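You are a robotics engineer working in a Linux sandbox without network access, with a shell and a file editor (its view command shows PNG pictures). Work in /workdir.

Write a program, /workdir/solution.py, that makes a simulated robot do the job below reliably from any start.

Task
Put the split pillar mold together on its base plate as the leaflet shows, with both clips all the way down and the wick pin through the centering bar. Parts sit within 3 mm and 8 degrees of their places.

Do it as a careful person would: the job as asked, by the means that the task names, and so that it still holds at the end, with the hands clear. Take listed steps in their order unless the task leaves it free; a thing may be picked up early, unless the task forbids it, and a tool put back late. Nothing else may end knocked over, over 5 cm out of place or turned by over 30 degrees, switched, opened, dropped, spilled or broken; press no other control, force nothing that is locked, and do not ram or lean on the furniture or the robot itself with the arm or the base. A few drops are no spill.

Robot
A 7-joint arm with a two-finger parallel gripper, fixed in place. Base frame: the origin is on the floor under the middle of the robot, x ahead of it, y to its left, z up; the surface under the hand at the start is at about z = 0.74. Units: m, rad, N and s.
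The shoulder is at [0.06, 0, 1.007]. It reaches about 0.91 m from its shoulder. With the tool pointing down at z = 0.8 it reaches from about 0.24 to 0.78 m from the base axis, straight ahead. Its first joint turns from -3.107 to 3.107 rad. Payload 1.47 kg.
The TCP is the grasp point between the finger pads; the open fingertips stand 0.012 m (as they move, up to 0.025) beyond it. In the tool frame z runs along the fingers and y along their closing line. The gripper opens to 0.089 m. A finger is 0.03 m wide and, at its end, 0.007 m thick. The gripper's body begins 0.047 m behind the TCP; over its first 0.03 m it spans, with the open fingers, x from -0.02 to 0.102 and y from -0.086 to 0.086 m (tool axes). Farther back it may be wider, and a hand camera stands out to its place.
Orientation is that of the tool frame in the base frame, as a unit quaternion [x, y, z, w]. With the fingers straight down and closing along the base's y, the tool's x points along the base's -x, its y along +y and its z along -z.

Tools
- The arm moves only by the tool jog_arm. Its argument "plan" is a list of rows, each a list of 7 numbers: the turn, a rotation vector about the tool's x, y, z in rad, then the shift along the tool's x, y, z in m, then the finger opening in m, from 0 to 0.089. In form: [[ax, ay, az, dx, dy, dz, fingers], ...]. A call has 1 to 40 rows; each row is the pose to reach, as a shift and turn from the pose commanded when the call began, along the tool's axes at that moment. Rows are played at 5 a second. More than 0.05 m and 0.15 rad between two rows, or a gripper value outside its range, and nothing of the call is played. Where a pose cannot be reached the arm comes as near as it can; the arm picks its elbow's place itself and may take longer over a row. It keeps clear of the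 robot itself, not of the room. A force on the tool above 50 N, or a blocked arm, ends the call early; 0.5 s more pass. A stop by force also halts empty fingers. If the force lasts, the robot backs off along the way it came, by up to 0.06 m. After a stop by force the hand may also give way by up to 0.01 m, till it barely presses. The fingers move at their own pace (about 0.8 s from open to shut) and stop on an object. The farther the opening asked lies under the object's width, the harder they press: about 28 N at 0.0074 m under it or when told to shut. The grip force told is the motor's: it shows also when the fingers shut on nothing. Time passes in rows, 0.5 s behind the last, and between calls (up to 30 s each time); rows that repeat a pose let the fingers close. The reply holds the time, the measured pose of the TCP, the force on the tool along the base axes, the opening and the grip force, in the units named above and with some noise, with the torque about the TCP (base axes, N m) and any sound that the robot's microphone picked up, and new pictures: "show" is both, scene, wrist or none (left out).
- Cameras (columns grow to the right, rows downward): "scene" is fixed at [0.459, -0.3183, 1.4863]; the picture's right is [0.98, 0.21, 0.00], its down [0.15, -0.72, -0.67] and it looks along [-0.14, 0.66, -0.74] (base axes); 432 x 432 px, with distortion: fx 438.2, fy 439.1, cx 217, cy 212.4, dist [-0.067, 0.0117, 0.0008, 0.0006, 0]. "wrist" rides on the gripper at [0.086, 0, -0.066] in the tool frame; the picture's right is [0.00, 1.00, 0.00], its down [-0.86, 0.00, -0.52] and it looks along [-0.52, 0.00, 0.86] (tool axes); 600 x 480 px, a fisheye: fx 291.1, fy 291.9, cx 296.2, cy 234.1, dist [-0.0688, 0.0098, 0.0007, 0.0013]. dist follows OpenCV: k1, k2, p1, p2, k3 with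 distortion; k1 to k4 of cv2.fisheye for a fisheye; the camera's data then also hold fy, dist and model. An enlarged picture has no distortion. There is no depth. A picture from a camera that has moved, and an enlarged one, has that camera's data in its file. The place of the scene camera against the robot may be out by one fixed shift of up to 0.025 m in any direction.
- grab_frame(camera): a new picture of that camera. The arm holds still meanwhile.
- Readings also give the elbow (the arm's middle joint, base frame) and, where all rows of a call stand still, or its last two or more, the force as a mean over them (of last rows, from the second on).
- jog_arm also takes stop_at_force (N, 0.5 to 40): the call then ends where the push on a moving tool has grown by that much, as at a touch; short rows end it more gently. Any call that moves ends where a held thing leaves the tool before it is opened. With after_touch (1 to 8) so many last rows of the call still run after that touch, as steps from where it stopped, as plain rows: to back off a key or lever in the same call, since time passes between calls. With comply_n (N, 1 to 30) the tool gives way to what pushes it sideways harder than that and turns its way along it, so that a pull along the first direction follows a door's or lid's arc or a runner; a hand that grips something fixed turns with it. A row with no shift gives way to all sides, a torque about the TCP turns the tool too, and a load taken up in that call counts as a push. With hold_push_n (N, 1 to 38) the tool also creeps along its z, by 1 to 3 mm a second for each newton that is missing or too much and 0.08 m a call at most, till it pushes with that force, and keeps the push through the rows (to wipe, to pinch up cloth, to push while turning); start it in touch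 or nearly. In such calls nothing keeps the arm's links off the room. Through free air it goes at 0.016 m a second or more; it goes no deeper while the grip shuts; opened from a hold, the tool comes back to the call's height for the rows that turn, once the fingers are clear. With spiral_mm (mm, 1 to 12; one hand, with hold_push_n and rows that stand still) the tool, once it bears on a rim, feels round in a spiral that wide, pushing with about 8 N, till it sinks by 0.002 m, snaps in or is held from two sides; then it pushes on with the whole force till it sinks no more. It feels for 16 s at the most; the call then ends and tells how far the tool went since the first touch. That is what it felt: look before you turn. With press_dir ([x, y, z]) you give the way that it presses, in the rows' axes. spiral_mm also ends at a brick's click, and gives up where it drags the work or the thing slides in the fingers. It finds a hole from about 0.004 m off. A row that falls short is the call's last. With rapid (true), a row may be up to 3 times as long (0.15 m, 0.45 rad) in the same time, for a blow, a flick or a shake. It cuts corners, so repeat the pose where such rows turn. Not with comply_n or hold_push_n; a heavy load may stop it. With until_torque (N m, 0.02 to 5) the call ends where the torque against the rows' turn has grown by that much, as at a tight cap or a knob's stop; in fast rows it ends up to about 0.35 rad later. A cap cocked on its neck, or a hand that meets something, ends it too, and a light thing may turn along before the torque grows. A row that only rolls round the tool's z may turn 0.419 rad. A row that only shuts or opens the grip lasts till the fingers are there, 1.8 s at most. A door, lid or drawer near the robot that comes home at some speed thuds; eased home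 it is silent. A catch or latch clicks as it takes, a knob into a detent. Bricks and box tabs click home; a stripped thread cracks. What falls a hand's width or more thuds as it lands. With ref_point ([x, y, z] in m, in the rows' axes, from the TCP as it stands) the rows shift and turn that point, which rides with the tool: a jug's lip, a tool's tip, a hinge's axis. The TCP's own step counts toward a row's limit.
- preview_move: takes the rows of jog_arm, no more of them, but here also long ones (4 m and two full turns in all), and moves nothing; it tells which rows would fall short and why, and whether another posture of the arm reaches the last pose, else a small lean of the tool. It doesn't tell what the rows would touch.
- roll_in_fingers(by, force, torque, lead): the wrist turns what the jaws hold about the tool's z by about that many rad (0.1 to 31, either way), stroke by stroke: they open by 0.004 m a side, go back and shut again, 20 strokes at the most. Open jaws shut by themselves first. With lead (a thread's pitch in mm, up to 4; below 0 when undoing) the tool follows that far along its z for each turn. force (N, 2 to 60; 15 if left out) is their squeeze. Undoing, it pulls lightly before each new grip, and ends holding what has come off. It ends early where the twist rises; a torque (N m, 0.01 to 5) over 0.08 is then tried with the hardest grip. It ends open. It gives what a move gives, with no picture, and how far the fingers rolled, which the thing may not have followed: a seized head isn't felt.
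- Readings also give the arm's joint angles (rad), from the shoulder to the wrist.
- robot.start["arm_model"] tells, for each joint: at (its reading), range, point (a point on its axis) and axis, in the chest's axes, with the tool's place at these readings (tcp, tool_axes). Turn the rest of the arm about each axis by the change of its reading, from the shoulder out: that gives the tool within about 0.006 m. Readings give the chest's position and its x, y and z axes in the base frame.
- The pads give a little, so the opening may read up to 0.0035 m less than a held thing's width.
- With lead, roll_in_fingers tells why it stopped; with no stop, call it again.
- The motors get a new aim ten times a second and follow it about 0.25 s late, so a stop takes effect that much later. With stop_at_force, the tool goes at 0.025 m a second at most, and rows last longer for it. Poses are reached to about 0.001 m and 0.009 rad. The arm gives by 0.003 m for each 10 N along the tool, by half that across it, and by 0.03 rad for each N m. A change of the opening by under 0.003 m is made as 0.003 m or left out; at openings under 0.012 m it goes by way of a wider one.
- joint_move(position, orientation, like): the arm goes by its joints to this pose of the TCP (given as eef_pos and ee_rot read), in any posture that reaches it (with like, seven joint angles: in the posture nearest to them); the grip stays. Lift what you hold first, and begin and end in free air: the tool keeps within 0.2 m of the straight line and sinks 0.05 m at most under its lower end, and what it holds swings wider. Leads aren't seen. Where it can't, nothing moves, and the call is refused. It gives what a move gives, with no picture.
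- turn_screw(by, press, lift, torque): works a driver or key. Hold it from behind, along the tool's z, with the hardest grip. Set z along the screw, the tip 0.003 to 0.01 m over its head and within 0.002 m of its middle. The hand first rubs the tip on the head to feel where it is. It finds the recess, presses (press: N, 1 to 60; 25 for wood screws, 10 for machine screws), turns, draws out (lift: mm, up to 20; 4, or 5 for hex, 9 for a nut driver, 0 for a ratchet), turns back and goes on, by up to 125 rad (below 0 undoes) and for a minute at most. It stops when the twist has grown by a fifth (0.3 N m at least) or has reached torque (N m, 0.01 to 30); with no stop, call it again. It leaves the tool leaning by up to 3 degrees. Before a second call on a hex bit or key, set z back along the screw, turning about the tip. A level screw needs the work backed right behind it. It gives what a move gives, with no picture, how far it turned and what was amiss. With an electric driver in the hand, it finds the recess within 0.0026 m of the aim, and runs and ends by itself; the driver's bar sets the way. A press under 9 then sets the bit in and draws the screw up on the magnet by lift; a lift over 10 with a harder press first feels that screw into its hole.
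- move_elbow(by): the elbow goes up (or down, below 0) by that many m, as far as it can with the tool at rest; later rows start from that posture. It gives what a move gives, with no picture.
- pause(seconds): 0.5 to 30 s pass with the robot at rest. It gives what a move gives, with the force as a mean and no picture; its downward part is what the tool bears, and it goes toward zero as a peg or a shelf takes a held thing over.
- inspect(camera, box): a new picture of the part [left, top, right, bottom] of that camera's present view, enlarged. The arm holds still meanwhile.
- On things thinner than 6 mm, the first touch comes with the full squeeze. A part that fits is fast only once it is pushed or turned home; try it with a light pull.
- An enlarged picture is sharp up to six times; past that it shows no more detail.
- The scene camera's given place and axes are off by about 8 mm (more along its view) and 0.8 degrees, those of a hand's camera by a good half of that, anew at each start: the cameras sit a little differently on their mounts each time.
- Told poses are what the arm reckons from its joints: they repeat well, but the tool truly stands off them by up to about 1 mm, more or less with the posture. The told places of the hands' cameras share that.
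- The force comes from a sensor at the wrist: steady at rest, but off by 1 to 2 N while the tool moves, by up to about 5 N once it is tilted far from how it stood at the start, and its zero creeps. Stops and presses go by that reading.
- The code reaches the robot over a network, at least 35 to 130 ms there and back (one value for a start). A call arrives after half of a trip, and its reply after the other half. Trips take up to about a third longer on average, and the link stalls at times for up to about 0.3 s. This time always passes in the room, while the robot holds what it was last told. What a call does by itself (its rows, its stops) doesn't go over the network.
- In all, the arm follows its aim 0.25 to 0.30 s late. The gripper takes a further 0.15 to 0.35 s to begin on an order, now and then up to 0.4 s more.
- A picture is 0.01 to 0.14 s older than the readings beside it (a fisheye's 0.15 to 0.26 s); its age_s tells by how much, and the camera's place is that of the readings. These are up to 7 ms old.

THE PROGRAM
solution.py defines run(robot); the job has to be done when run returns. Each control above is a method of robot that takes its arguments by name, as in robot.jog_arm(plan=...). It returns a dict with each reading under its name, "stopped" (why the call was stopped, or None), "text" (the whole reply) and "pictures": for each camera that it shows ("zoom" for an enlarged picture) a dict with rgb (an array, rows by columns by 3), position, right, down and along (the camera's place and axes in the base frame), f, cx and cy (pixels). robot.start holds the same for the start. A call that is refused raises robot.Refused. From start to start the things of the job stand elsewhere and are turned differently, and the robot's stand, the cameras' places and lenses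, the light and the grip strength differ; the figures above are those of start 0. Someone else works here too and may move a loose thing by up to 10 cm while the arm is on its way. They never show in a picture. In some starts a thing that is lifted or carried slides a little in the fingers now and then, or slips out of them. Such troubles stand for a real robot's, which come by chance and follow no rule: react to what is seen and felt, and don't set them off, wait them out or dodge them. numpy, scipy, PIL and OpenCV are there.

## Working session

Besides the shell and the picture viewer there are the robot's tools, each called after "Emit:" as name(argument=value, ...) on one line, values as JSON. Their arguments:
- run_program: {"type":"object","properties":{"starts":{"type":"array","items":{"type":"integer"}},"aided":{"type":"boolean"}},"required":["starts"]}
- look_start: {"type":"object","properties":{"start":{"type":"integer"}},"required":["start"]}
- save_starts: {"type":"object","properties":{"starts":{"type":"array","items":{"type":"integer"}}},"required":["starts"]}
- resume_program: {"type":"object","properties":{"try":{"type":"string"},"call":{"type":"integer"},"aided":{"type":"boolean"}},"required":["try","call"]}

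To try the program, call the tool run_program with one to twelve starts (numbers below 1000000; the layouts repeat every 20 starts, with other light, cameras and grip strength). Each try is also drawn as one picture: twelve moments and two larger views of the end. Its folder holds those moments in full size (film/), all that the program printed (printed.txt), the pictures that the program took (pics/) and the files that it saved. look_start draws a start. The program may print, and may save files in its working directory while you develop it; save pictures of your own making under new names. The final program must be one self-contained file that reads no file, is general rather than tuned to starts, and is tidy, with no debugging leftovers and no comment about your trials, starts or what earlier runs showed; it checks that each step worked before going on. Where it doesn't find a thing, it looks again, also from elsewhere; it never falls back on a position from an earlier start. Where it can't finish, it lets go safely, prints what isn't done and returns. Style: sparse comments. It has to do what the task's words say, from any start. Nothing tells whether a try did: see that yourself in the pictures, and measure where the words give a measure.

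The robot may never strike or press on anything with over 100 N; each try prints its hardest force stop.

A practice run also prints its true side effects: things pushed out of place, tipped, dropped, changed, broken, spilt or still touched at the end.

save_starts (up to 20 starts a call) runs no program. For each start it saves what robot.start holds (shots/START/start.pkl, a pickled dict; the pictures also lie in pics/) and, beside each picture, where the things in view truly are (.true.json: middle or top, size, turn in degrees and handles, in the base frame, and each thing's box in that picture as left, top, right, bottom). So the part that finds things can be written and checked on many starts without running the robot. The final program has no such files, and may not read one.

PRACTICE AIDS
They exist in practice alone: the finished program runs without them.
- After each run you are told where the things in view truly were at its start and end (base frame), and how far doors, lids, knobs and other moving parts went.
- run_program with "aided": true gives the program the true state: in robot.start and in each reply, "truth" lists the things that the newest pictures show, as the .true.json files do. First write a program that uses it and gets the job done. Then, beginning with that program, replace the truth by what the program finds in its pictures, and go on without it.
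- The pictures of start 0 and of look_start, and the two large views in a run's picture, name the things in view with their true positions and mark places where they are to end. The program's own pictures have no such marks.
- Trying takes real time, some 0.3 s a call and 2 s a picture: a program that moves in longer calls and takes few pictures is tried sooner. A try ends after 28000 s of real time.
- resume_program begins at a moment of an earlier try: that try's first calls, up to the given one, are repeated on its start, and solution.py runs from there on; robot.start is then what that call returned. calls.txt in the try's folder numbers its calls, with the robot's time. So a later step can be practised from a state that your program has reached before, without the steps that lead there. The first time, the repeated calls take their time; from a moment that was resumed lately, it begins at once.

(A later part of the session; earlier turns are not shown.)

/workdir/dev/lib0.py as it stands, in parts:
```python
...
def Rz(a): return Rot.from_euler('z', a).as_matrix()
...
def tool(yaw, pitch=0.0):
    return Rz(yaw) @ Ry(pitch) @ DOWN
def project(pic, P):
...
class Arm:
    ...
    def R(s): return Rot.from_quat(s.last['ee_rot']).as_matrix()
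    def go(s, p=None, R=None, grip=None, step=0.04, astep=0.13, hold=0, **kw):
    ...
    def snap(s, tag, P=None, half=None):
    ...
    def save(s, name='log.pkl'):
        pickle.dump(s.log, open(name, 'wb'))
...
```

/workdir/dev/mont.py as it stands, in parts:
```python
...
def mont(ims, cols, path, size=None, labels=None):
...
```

View /workdir/view/a.png

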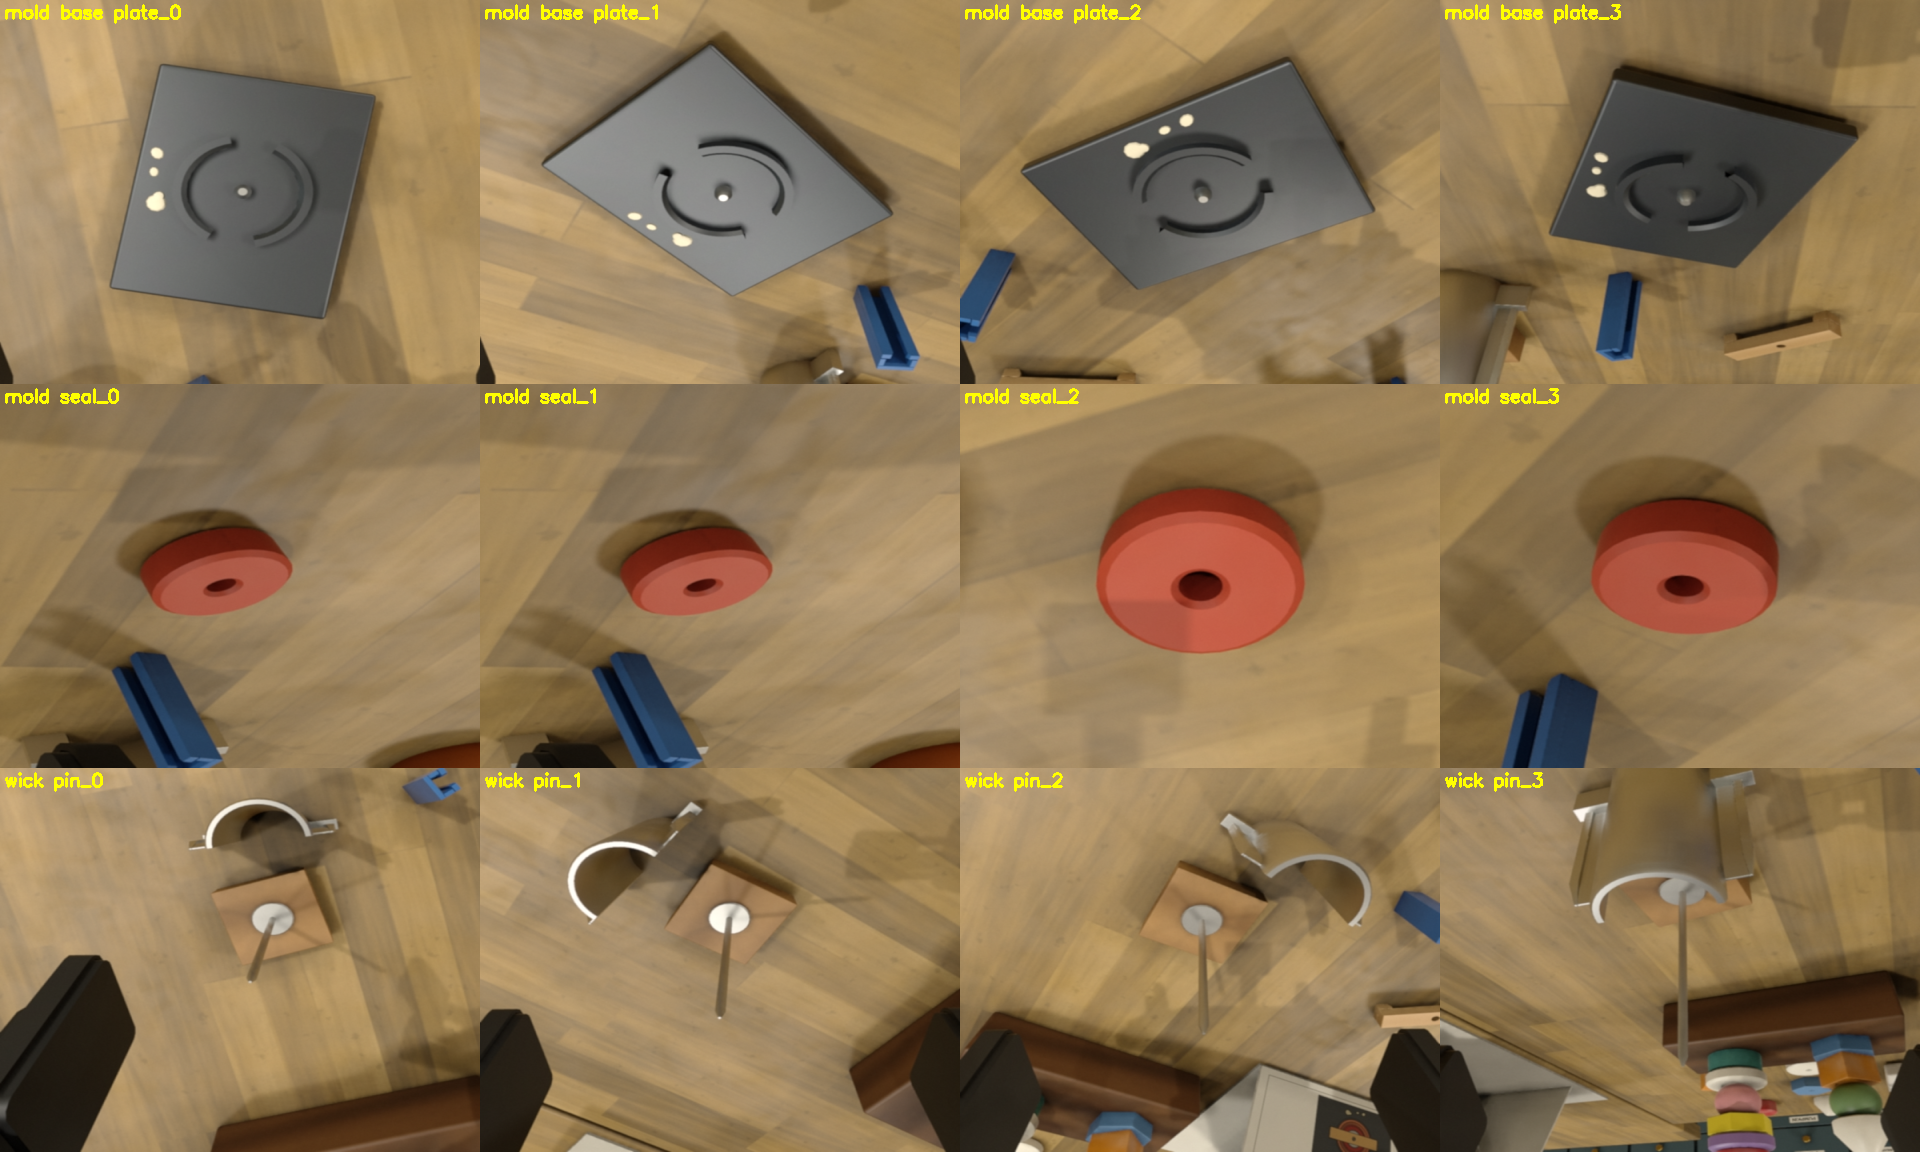

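View /workdir/view/b.png

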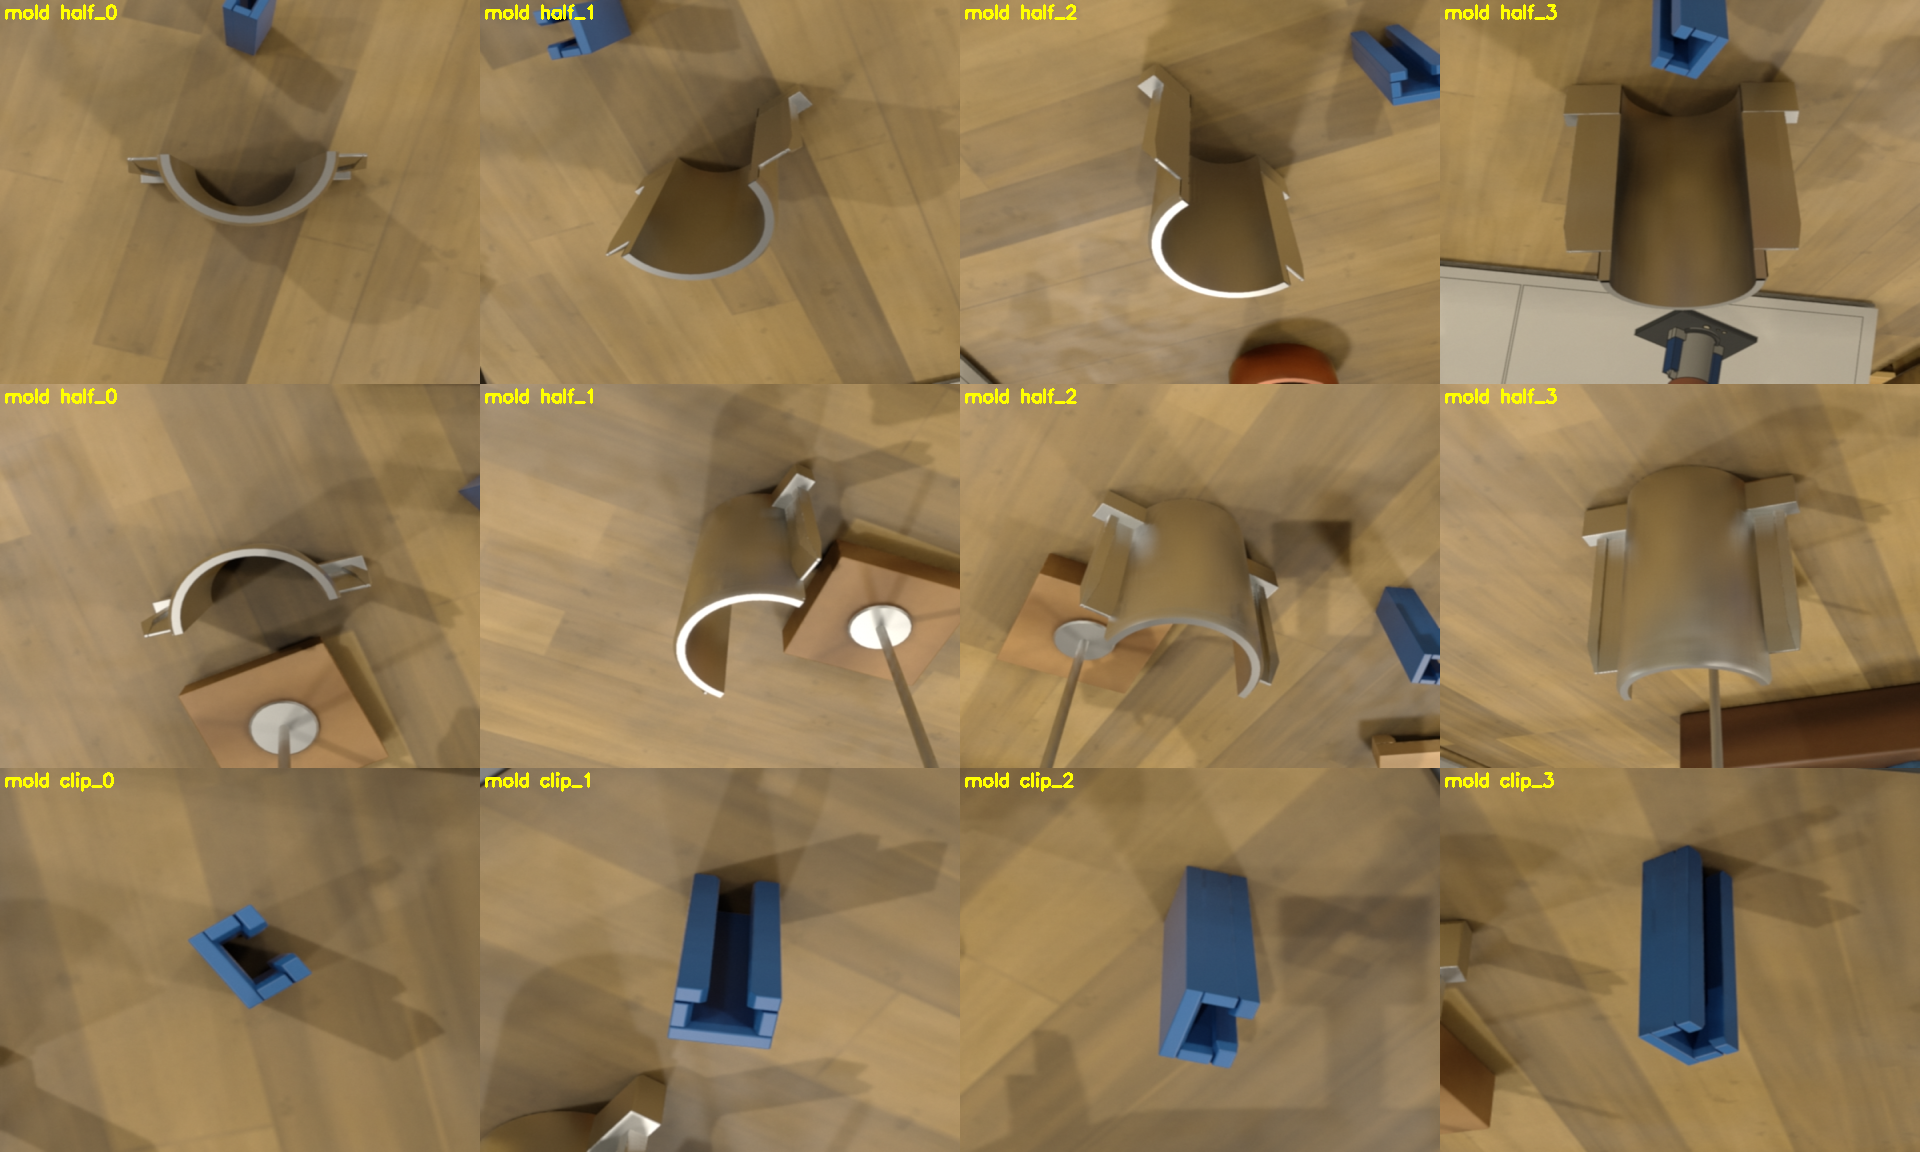

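View /workdir/view/c.png

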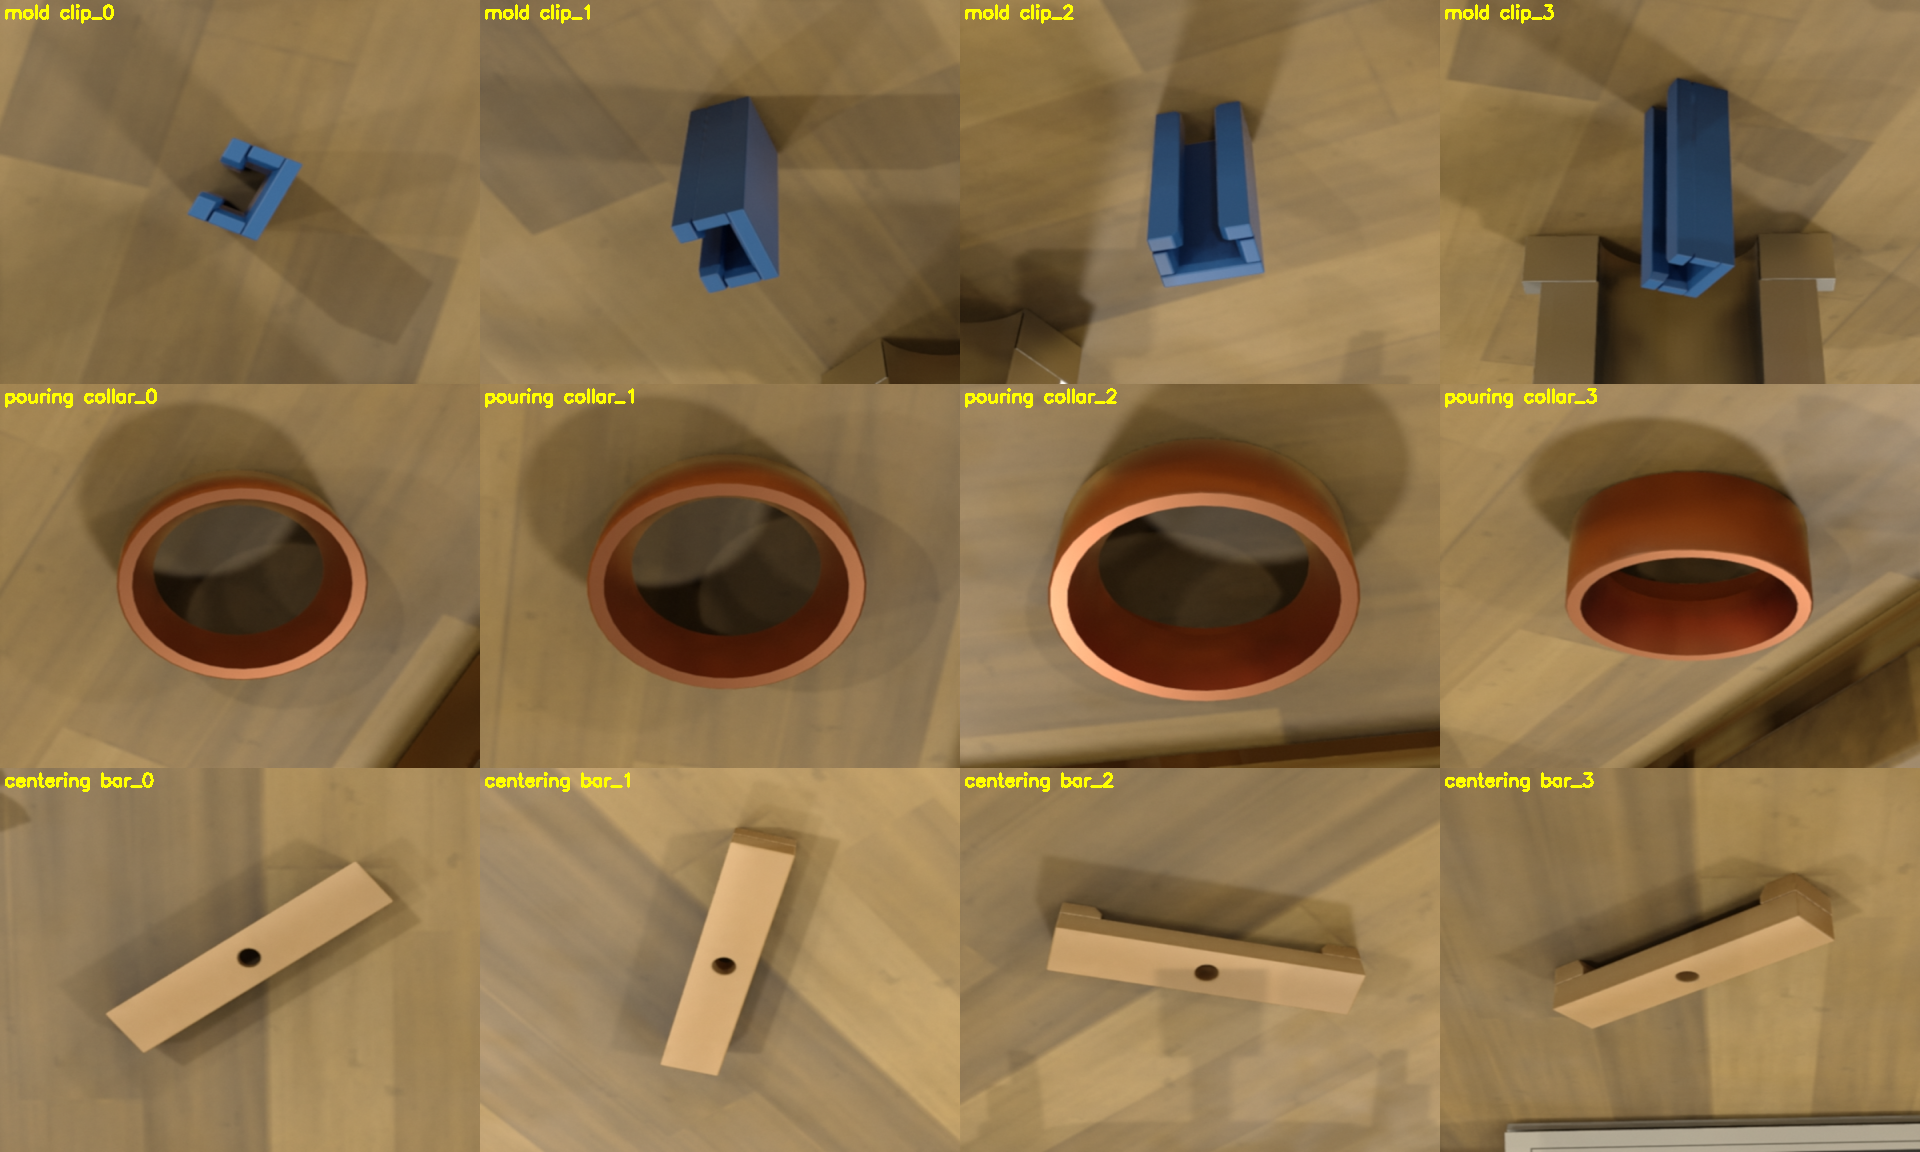

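```bash
cd /workdir/dev; cat >> lib0.py <<'EOF'
def wrap(a): return (a+np.pi) % (2*np.pi) - np.pi
def tip(w): return 0.012 + np.sqrt(0.055**2-(w/2-0.009)**2) - 0.04204
def jm(a, p, R, like=None):
    p = np.array(p, float)
    az = np.arctan2(p[1], p[0]-0.06)
    if like is None:
        yaw = np.arctan2(-R[0,1], R[1,1])
        like = [az, -0.1, 0, 1.8, 0, 1.2, float(np.clip(wrap(az-yaw-np.pi), -3, 3))]
    a.last = a.r.joint_move(position=[float(x) for x in p], orientation=[float(x) for x in Rot.from_matrix(R).as_quat()], like=[float(x) for x in like])
    return a.last
def outward(P, yaw):
    az = np.arctan2(P[1], P[0]-0.06)
    return yaw if abs(wrap(az-yaw-np.pi)) < np.pi/2 else yaw+np.pi
EOF
cat > e2.py <<'EOF'
def run(robot):
    a = Arm(robot)
    T = robot.start['truth']
    sc = robot.start['pictures']['scene']
    done = set()
    al = sc['along']; rt = sc['right']; dn = sc['down']
    S = sc['position'] + 0.40*al
    print('show at', S)
    for t in T:
        n = t['name']
        if not n.startswith(('mold', 'wick pin', 'pouring', 'centering')) or 'holder' in n or 'plate' in n or n in done: continue
        done.add(n)
        P = np.array(t['centre']); y = np.radians(t['yaw']); top = t['foot_top_z'][1]
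        w, depth, yaw, op = {'mold seal': (0.041, 0.009, 0.5, 0.06), 'wick pin': (0.005, 0.03, 0.5, 0.03), 'mold half': (0.048, 0.012, y+np.pi/2, 0.065),
                         'mold clip': (0.018, 0.015, y, 0.035), 'pouring collar': (0.057, 0.012, 0.5, 0.075), 'centering bar': (0.016, 0.007, y, 0.035)}[n]
        yaw = outward(P, yaw); R = tool(yaw)
        G = np.array([P[0], P[1], top-depth+tip(w)])
        r = jm(a, [G[0], G[1], 1.0], R); print(n, r['joint angles'], r['clock'])
        a.go(G+[0,0,0.04], R, grip=op); a.go(G, R, step=0.01); a.go(G, R)
        print('at', a.p-G)
        a.snap(n+'_pre')
        r = a.go(G, R, grip=0.0, hold=4); print('grip', r['opening'], r['finger_force'], r['ft_force'])
        a.go(G+[0,0,0.03], R, step=0.01); r = a.go([G[0], G[1], 1.0], R); print('lift', r['opening'], r['finger_force'], r['ft_force'])
        a.snap(n+'_held', a.p+[0,0,-0.04], 0.06)
        L = t['size'][2]
        off = tip(w)-depth+L/2
        for k, (tl, roll) in enumerate([(0, 0), (0, np.pi/2), (0, np.pi), (0.7, np.pi/4), (0.7, np.pi*0.5), (1.3, np.pi/2)]):
            z = np.cos(tl)*dn - np.sin(tl)*al
            yv = rt; xv = np.cross(yv, z)
            Rs = np.stack([xv, yv, z], 1) @ Rz(roll)
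            try:
                r = jm(a, S - z*off, Rs, like=a.last['joint angles'])
            except robot.Refused as e:
                print('refused', n, k, e); continue
            h = max(36, int(max(t['size'])*0.7/0.4*sc['f']))
            u, v = project(sc, S)[0]
            r = robot.inspect(camera='scene', box=[int(u-h), int(v-h), int(u+h), int(v+h)])
            a.log.append(dict(tag=f'{n}_{k}', p=a.p, R=a.R, zoom=r['pictures']['zoom'], opening=a.last['opening'], truth=r.get('truth')))
        jm(a, [G[0], G[1], 1.0], R)
        a.go(G+[0,0,0.02], R); a.go(G+[0,0,0.0], R, step=0.004, stop_at_force=8)
        a.go(grip=op, hold=3); a.go([G[0], G[1], 1.0], R)
        a.save()
    print(r['text'])
EOF
cat lib0.py e2.py > ../solution.py
```

```text
(no output)
```

Emit:
run_program(starts=[12], aided=true)

```text
start 12: the program ran to its end; ended at 210 s after 154 calls; force stops 0; side effects: none; picture: runs/005_start12/film.png
truly, at the start (base frame, m): mold base plate middle [0.412, -0.076, 0.75], turned -21.0 degrees; mold seal middle [0.398, 0.127, 0.748], turned -65.0 degrees; wick pin middle [0.6, -0.229, 0.82], turned -86.0 degrees; mold half middle [0.553, 0.158, 0.79], turned -73.0 degrees; mold half middle [0.527, -0.214, 0.79], turned 85.0 degrees; mold clip middle [0.525, -0.117, 0.769], turned -67.0 degrees; mold clip middle [0.475, 0.137, 0.769], turned 80.0 degrees; pouring collar middle [0.579, 0.335, 0.754], turned 173.0 degrees; centering bar middle [0.599, -0.023, 0.748], turned -53.0 degrees; wick pin holder middle [0.6, -0.229, 0.751], turned -86.0 degrees
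truly, at the end (base frame, m): mold base plate middle [0.412, -0.076, 0.75], turned -21.0 degrees; mold seal middle [0.458, 0.063, 0.748], turned -68.0 degrees; wick pin middle [0.6, -0.23, 0.82], turned -83.0 degrees; mold half middle [0.552, 0.158, 0.79], turned -73.0 degrees; mold half middle [0.527, -0.214, 0.79], turned 85.0 degrees; mold clip middle [0.525, -0.117, 0.769], turned -67.0 degrees; mold clip middle [0.475, 0.137, 0.769], turned 80.0 degrees; pouring collar middle [0.579, 0.335, 0.754], turned 172.0 degrees; centering bar middle [0.598, -0.022, 0.748], turned -53.0 degrees; pillar mold leaflet middle [0.824, 0.12, 0.873], turned -90.0 degrees; wick pin holder middle [0.6, -0.229, 0.751], turned -86.0 degrees; sample candle pair middle [0.82, -0.22, 0.834], turned 90.0 degrees
show at [0.3083 0.3864 1.1112]
mold seal [0.417, -0.389, -0.051, 2.327, -0.021, 1.203, -0.124] 3.4
at [-0.0002  0.      0.0004]
grip 0.0 22.9 [0.2, -0.1, -0.1]
lift 0.0 22.2 [0.2, 0.1, 0.2]
refused mold seal 0 it found no way there; nothing moved
wick pin [-0.398, 0.387, 0.0, 1.44, -0.002, 1.312, -0.902] 46.2
at [ 0.0006 -0.0001  0.0005]
grip 0.0041 25.5 [0.1, 0.1, -0.1]
lift 0.0041 25.4 [-0.2, 0.3, -1.1]
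refused wick pin 2 it found no way there; nothing moved
mold half [0.276, 0.141, 0.04, 1.775, -0.01, 1.225, 0.019] 81.1
at [0.0002 0.0002 0.    ]
grip 0.049 27.5 [-0.6, 0.1, 2.0]
lift 0.049 28.0 [0.1, 0.0, -1.2]
refused mold half 2 it found no way there; nothing moved
mold clip [0.033, 0.009, -0.281, 1.936, 0.005, 1.194, 0.92] 114.4
at [ 0.0004 -0.0006  0.    ]
grip 0.0177 27.9 [-0.1, 0.1, -0.2]
lift 0.0177 27.9 [0.1, 0.4, -0.6]
refused mold clip 2 it found no way there; nothing moved
pouring collar [0.565, 0.517, 0.005, 1.246, -0.003, 1.377, 0.072] 146.3
at [-0.0001 -0.0003  0.0008]
grip 0.0568 27.6 [-0.2, 0.6, -0.4]
lift 0.0568 28.0 [-0.1, 0.2, -0.4]
refused pouring collar 1 it found no way there; nothing moved
refused pouring collar 2 it found no way there; nothing moved
centering bar [-0.042, 0.218, -0.002, 1.676, 0.002, 1.251, 0.887] 181.6
at [-0.0001  0.0004 -0.0002]
grip 0.016 28.0 [-0.1, 0.4, 0.0]
lift 0.016 28.0 [-0.1, 0.5, -0.9]
refused centering bar 1 it found no way there; nothing moved
refused centering bar 2 it found no way there; nothing moved
3.65 times; it has an f, cx and cy of its own
```

```bash
cd /workdir/dev; python3 -c "
import pickle; from mont import *
L=pickle.load(open('../runs/005_start12/log.pkl','rb'))
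print([(i,r['tag']) for i,r in enumerate(L)])
print([t for t in L[0]['truth'] if 'seal' in t['name']])
pre=[r for r in L if r['tag'].endswith('_held') and 'seal' not in r['tag']]
mont([L[0]['full']['rgb']]+[r['full']['rgb'] for r in pre],3,'../view/a.png',None)
Z=[r for r in L if 'full' not in r and 'seal' not in r['tag']]
mont([r['zoom']['rgb'] for r in Z if r['tag'][:-2] in ('wick pin','mold half')],5,'../view/b.png',(380,380))
mont([r['zoom']['rgb'] for r in Z if r['tag'][:-2] not in ('wick pin','mold half')],5,'../view/c.png',(380,380))
"
```

```text
[(0, 'mold seal_pre'), (1, 'mold seal_held'), (2, 'mold seal_1'), (3, 'mold seal_2'), (4, 'mold seal_3'), (5, 'mold seal_4'), (6, 'mold seal_5'), (7, 'wick pin_pre'), (8, 'wick pin_held'), (9, 'wick pin_0'), (10, 'wick pin_1'), (11, 'wick pin_3'), (12, 'wick pin_4'), (13, 'wick pin_5'), (14, 'mold half_pre'), (15, 'mold half_held'), (16, 'mold half_0'), (17, 'mold half_1'), (18, 'mold half_3'), (19, 'mold half_4'), (20, 'mold half_5'), (21, 'mold clip_pre'), (22, 'mold clip_held'), (23, 'mold clip_0'), (24, 'mold clip_1'), (25, 'mold clip_3'), (26, 'mold clip_4'), (27, 'mold clip_5'), (28, 'pouring collar_pre'), (29, 'pouring collar_held'), (30, 'pouring collar_0'), (31, 'pouring collar_3'), (32, 'pouring collar_4'), (33, 'pouring collar_5'), (34, 'centering bar_pre'), (35, 'centering bar_held'), (36, 'centering bar_0'), (37, 'centering bar_3'), (38, 'centering bar_4'), (39, 'centering bar_5')]
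[{'name': 'mold seal', 'centre': [0.458, 0.063, 0.748], 'size': [0.041, 0.041, 0.016], 'yaw': -68.0, 'tilt': 0, 'foot_top_z': [0.74, 0.756]}]
```

View /workdir/view/a.png

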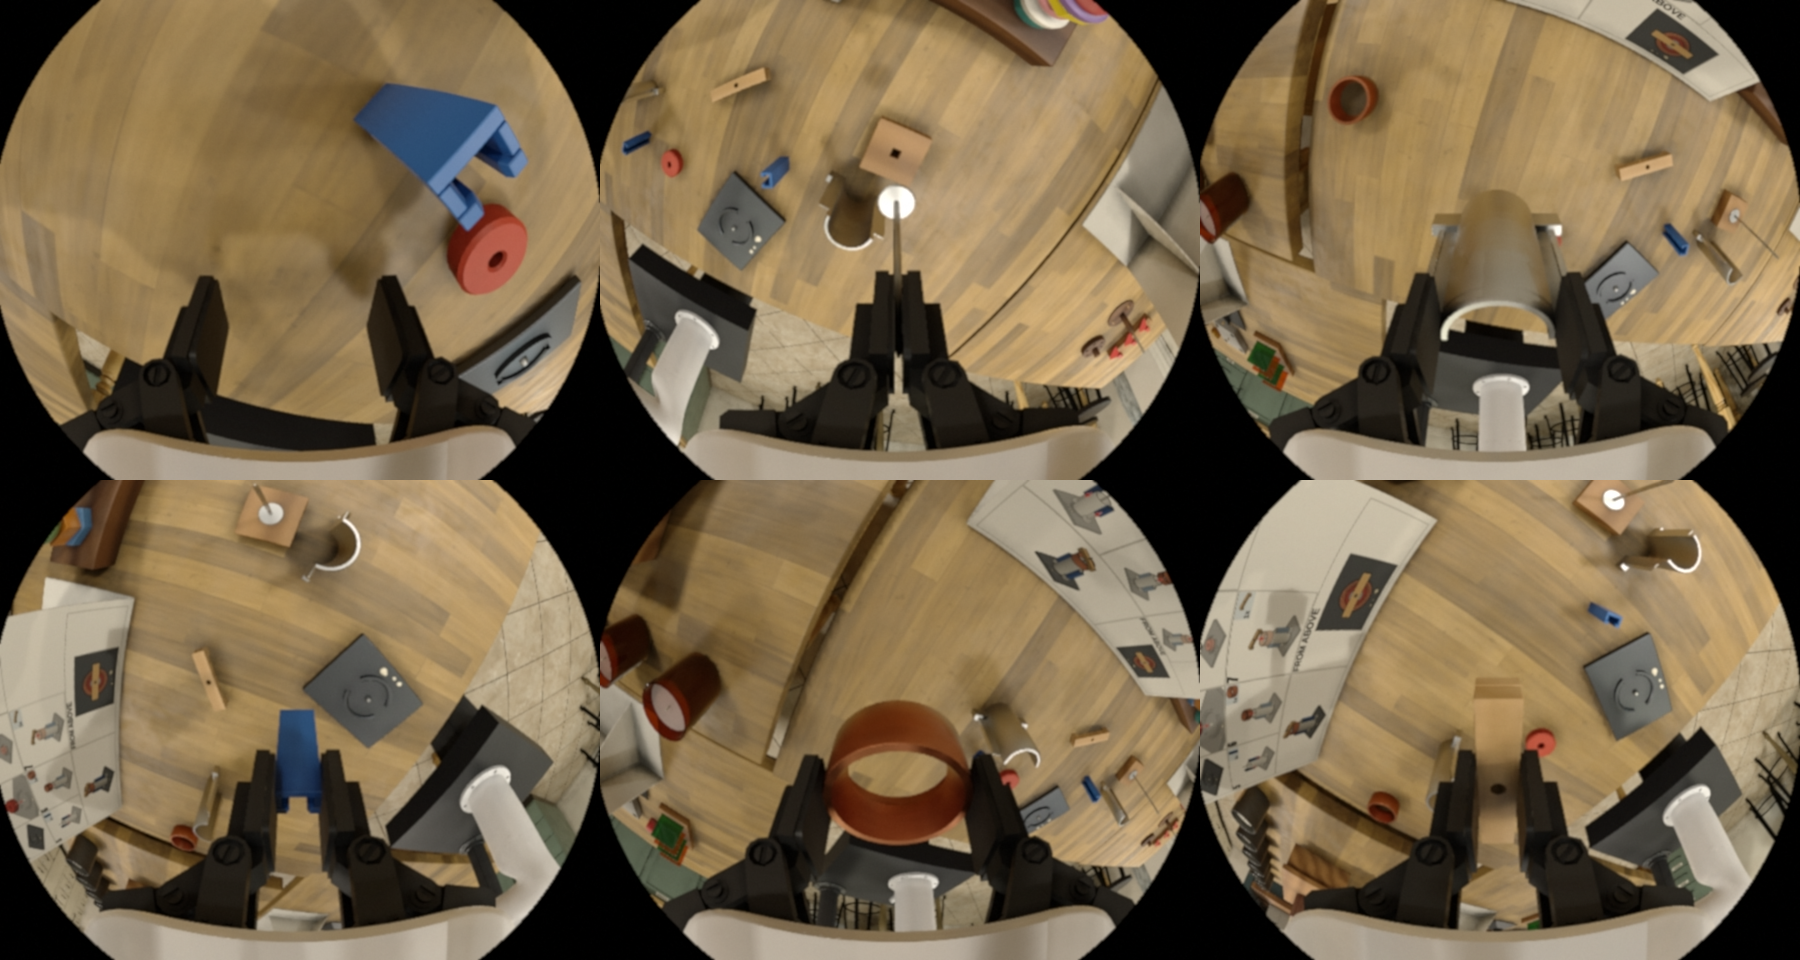

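View /workdir/view/b.png

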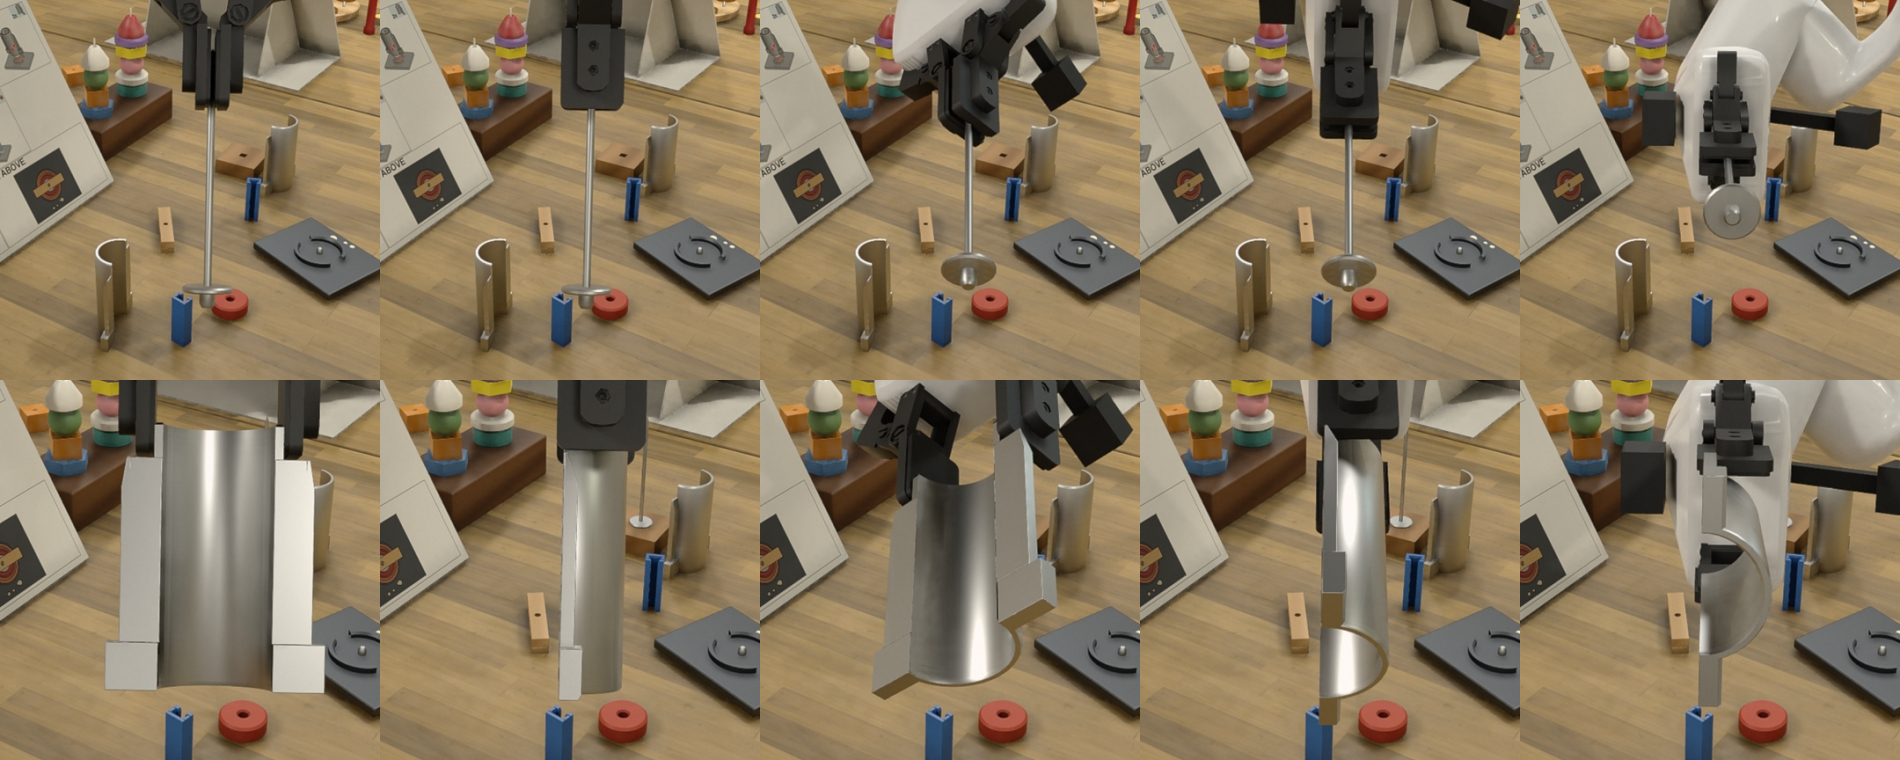

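View /workdir/view/c.png

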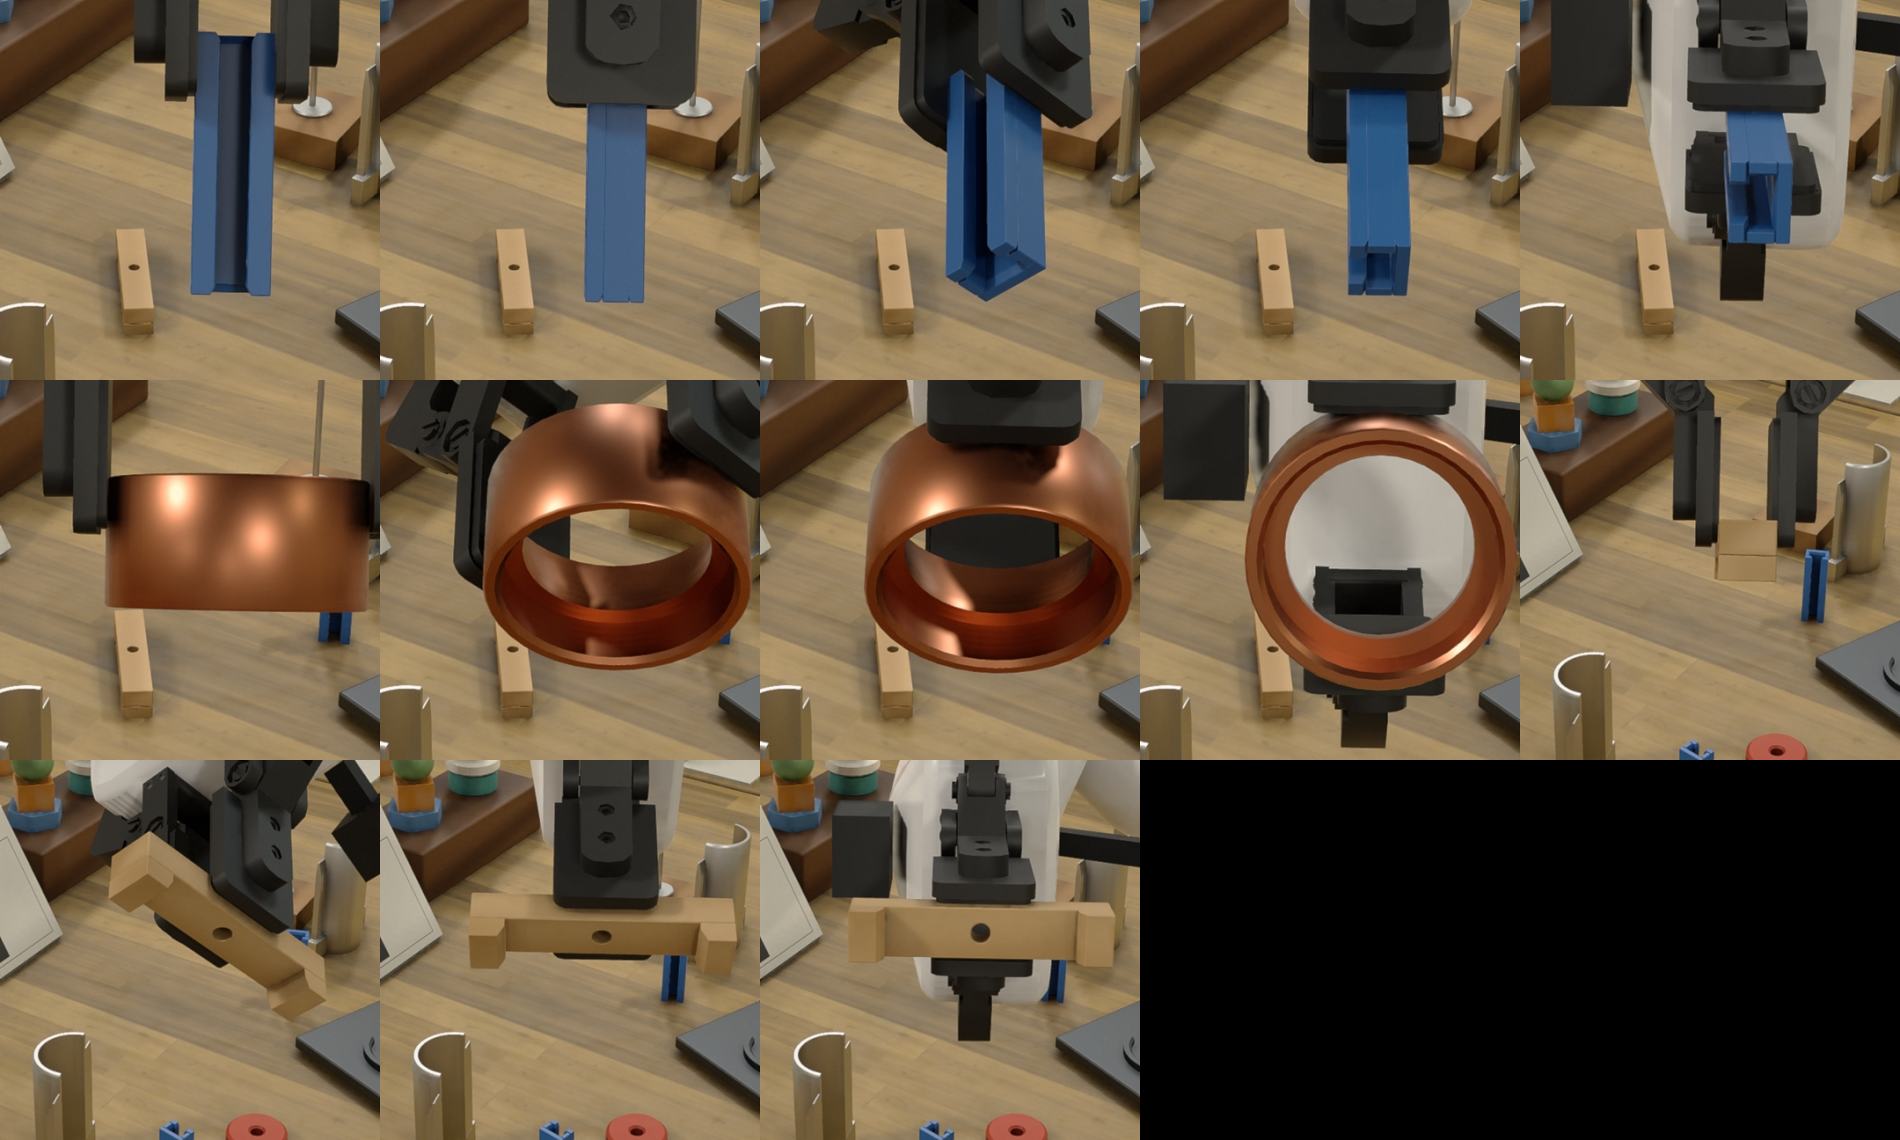

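```bash
cd /workdir/dev; cat > m1.py <<'EOF'
import pickle; from mont import *; from lib0 import *
L=pickle.load(open('../runs/005_start12/log.pkl','rb'))
def ortho(pic,O,ex,ey,xr,yr,s,grid=5):
    xs=np.arange(xr[0],xr[1],1/s); ys=np.arange(yr[0],yr[1],1/s)
    X,Y=np.meshgrid(xs,ys)
    P=O+X.reshape(-1,1)*1e-3*ex+Y.reshape(-1,1)*1e-3*ey
    uv=project(pic,P).astype(np.float32).reshape(X.shape+(2,))
    im=cv2.remap(pic['rgb'],uv[...,0],uv[...,1],cv2.INTER_CUBIC)
    for x in range(int(np.ceil(xr[0]/grid))*grid,int(xr[1]),grid):
        u=int(round((x-xr[0])*s)); cv2.putText(im,str(x),(u-8,12),0,0.35,(255,255,0),1) if x%(2*grid)==0 else 0
        for y in range(int(np.ceil(yr[0]/grid))*grid,int(yr[1]),grid):
            v=int(round((y-yr[0])*s)); cv2.circle(im,(u,v),1,(0,255,0),-1)
    for y in range(int(np.ceil(yr[0]/grid))*grid,int(yr[1]),grid):
        v=int(round((y-yr[0])*s)); cv2.putText(im,str(y),(0,v+4),0,0.35,(255,255,0),1)
    return im
if __name__=='__main__':
    a=L[16]; b=L[17]; c=L[9]
    i1=ortho(a['zoom'],a['p']-0.012*a['R'][:,0],a['R'][:,1],a['R'][:,2],(-50,50),(0,125),8)
    i2=ortho(b['zoom'],b['p']+0.035*b['R'][:,1]*np.sign(-b['R'][:,1]@b['zoom']['along']),b['R'][:,0],b['R'][:,2],(-25,25),(0,125),8)
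    i3=ortho(c['zoom'],c['p'],c['R'][:,1],c['R'][:,2],(-25,25),(10,135),8)
    cv2.imwrite('../view/a.png',np.hstack([i1,i2,i3])[...,::-1])
EOF
python3 m1.py
```

```text
(no output)
```

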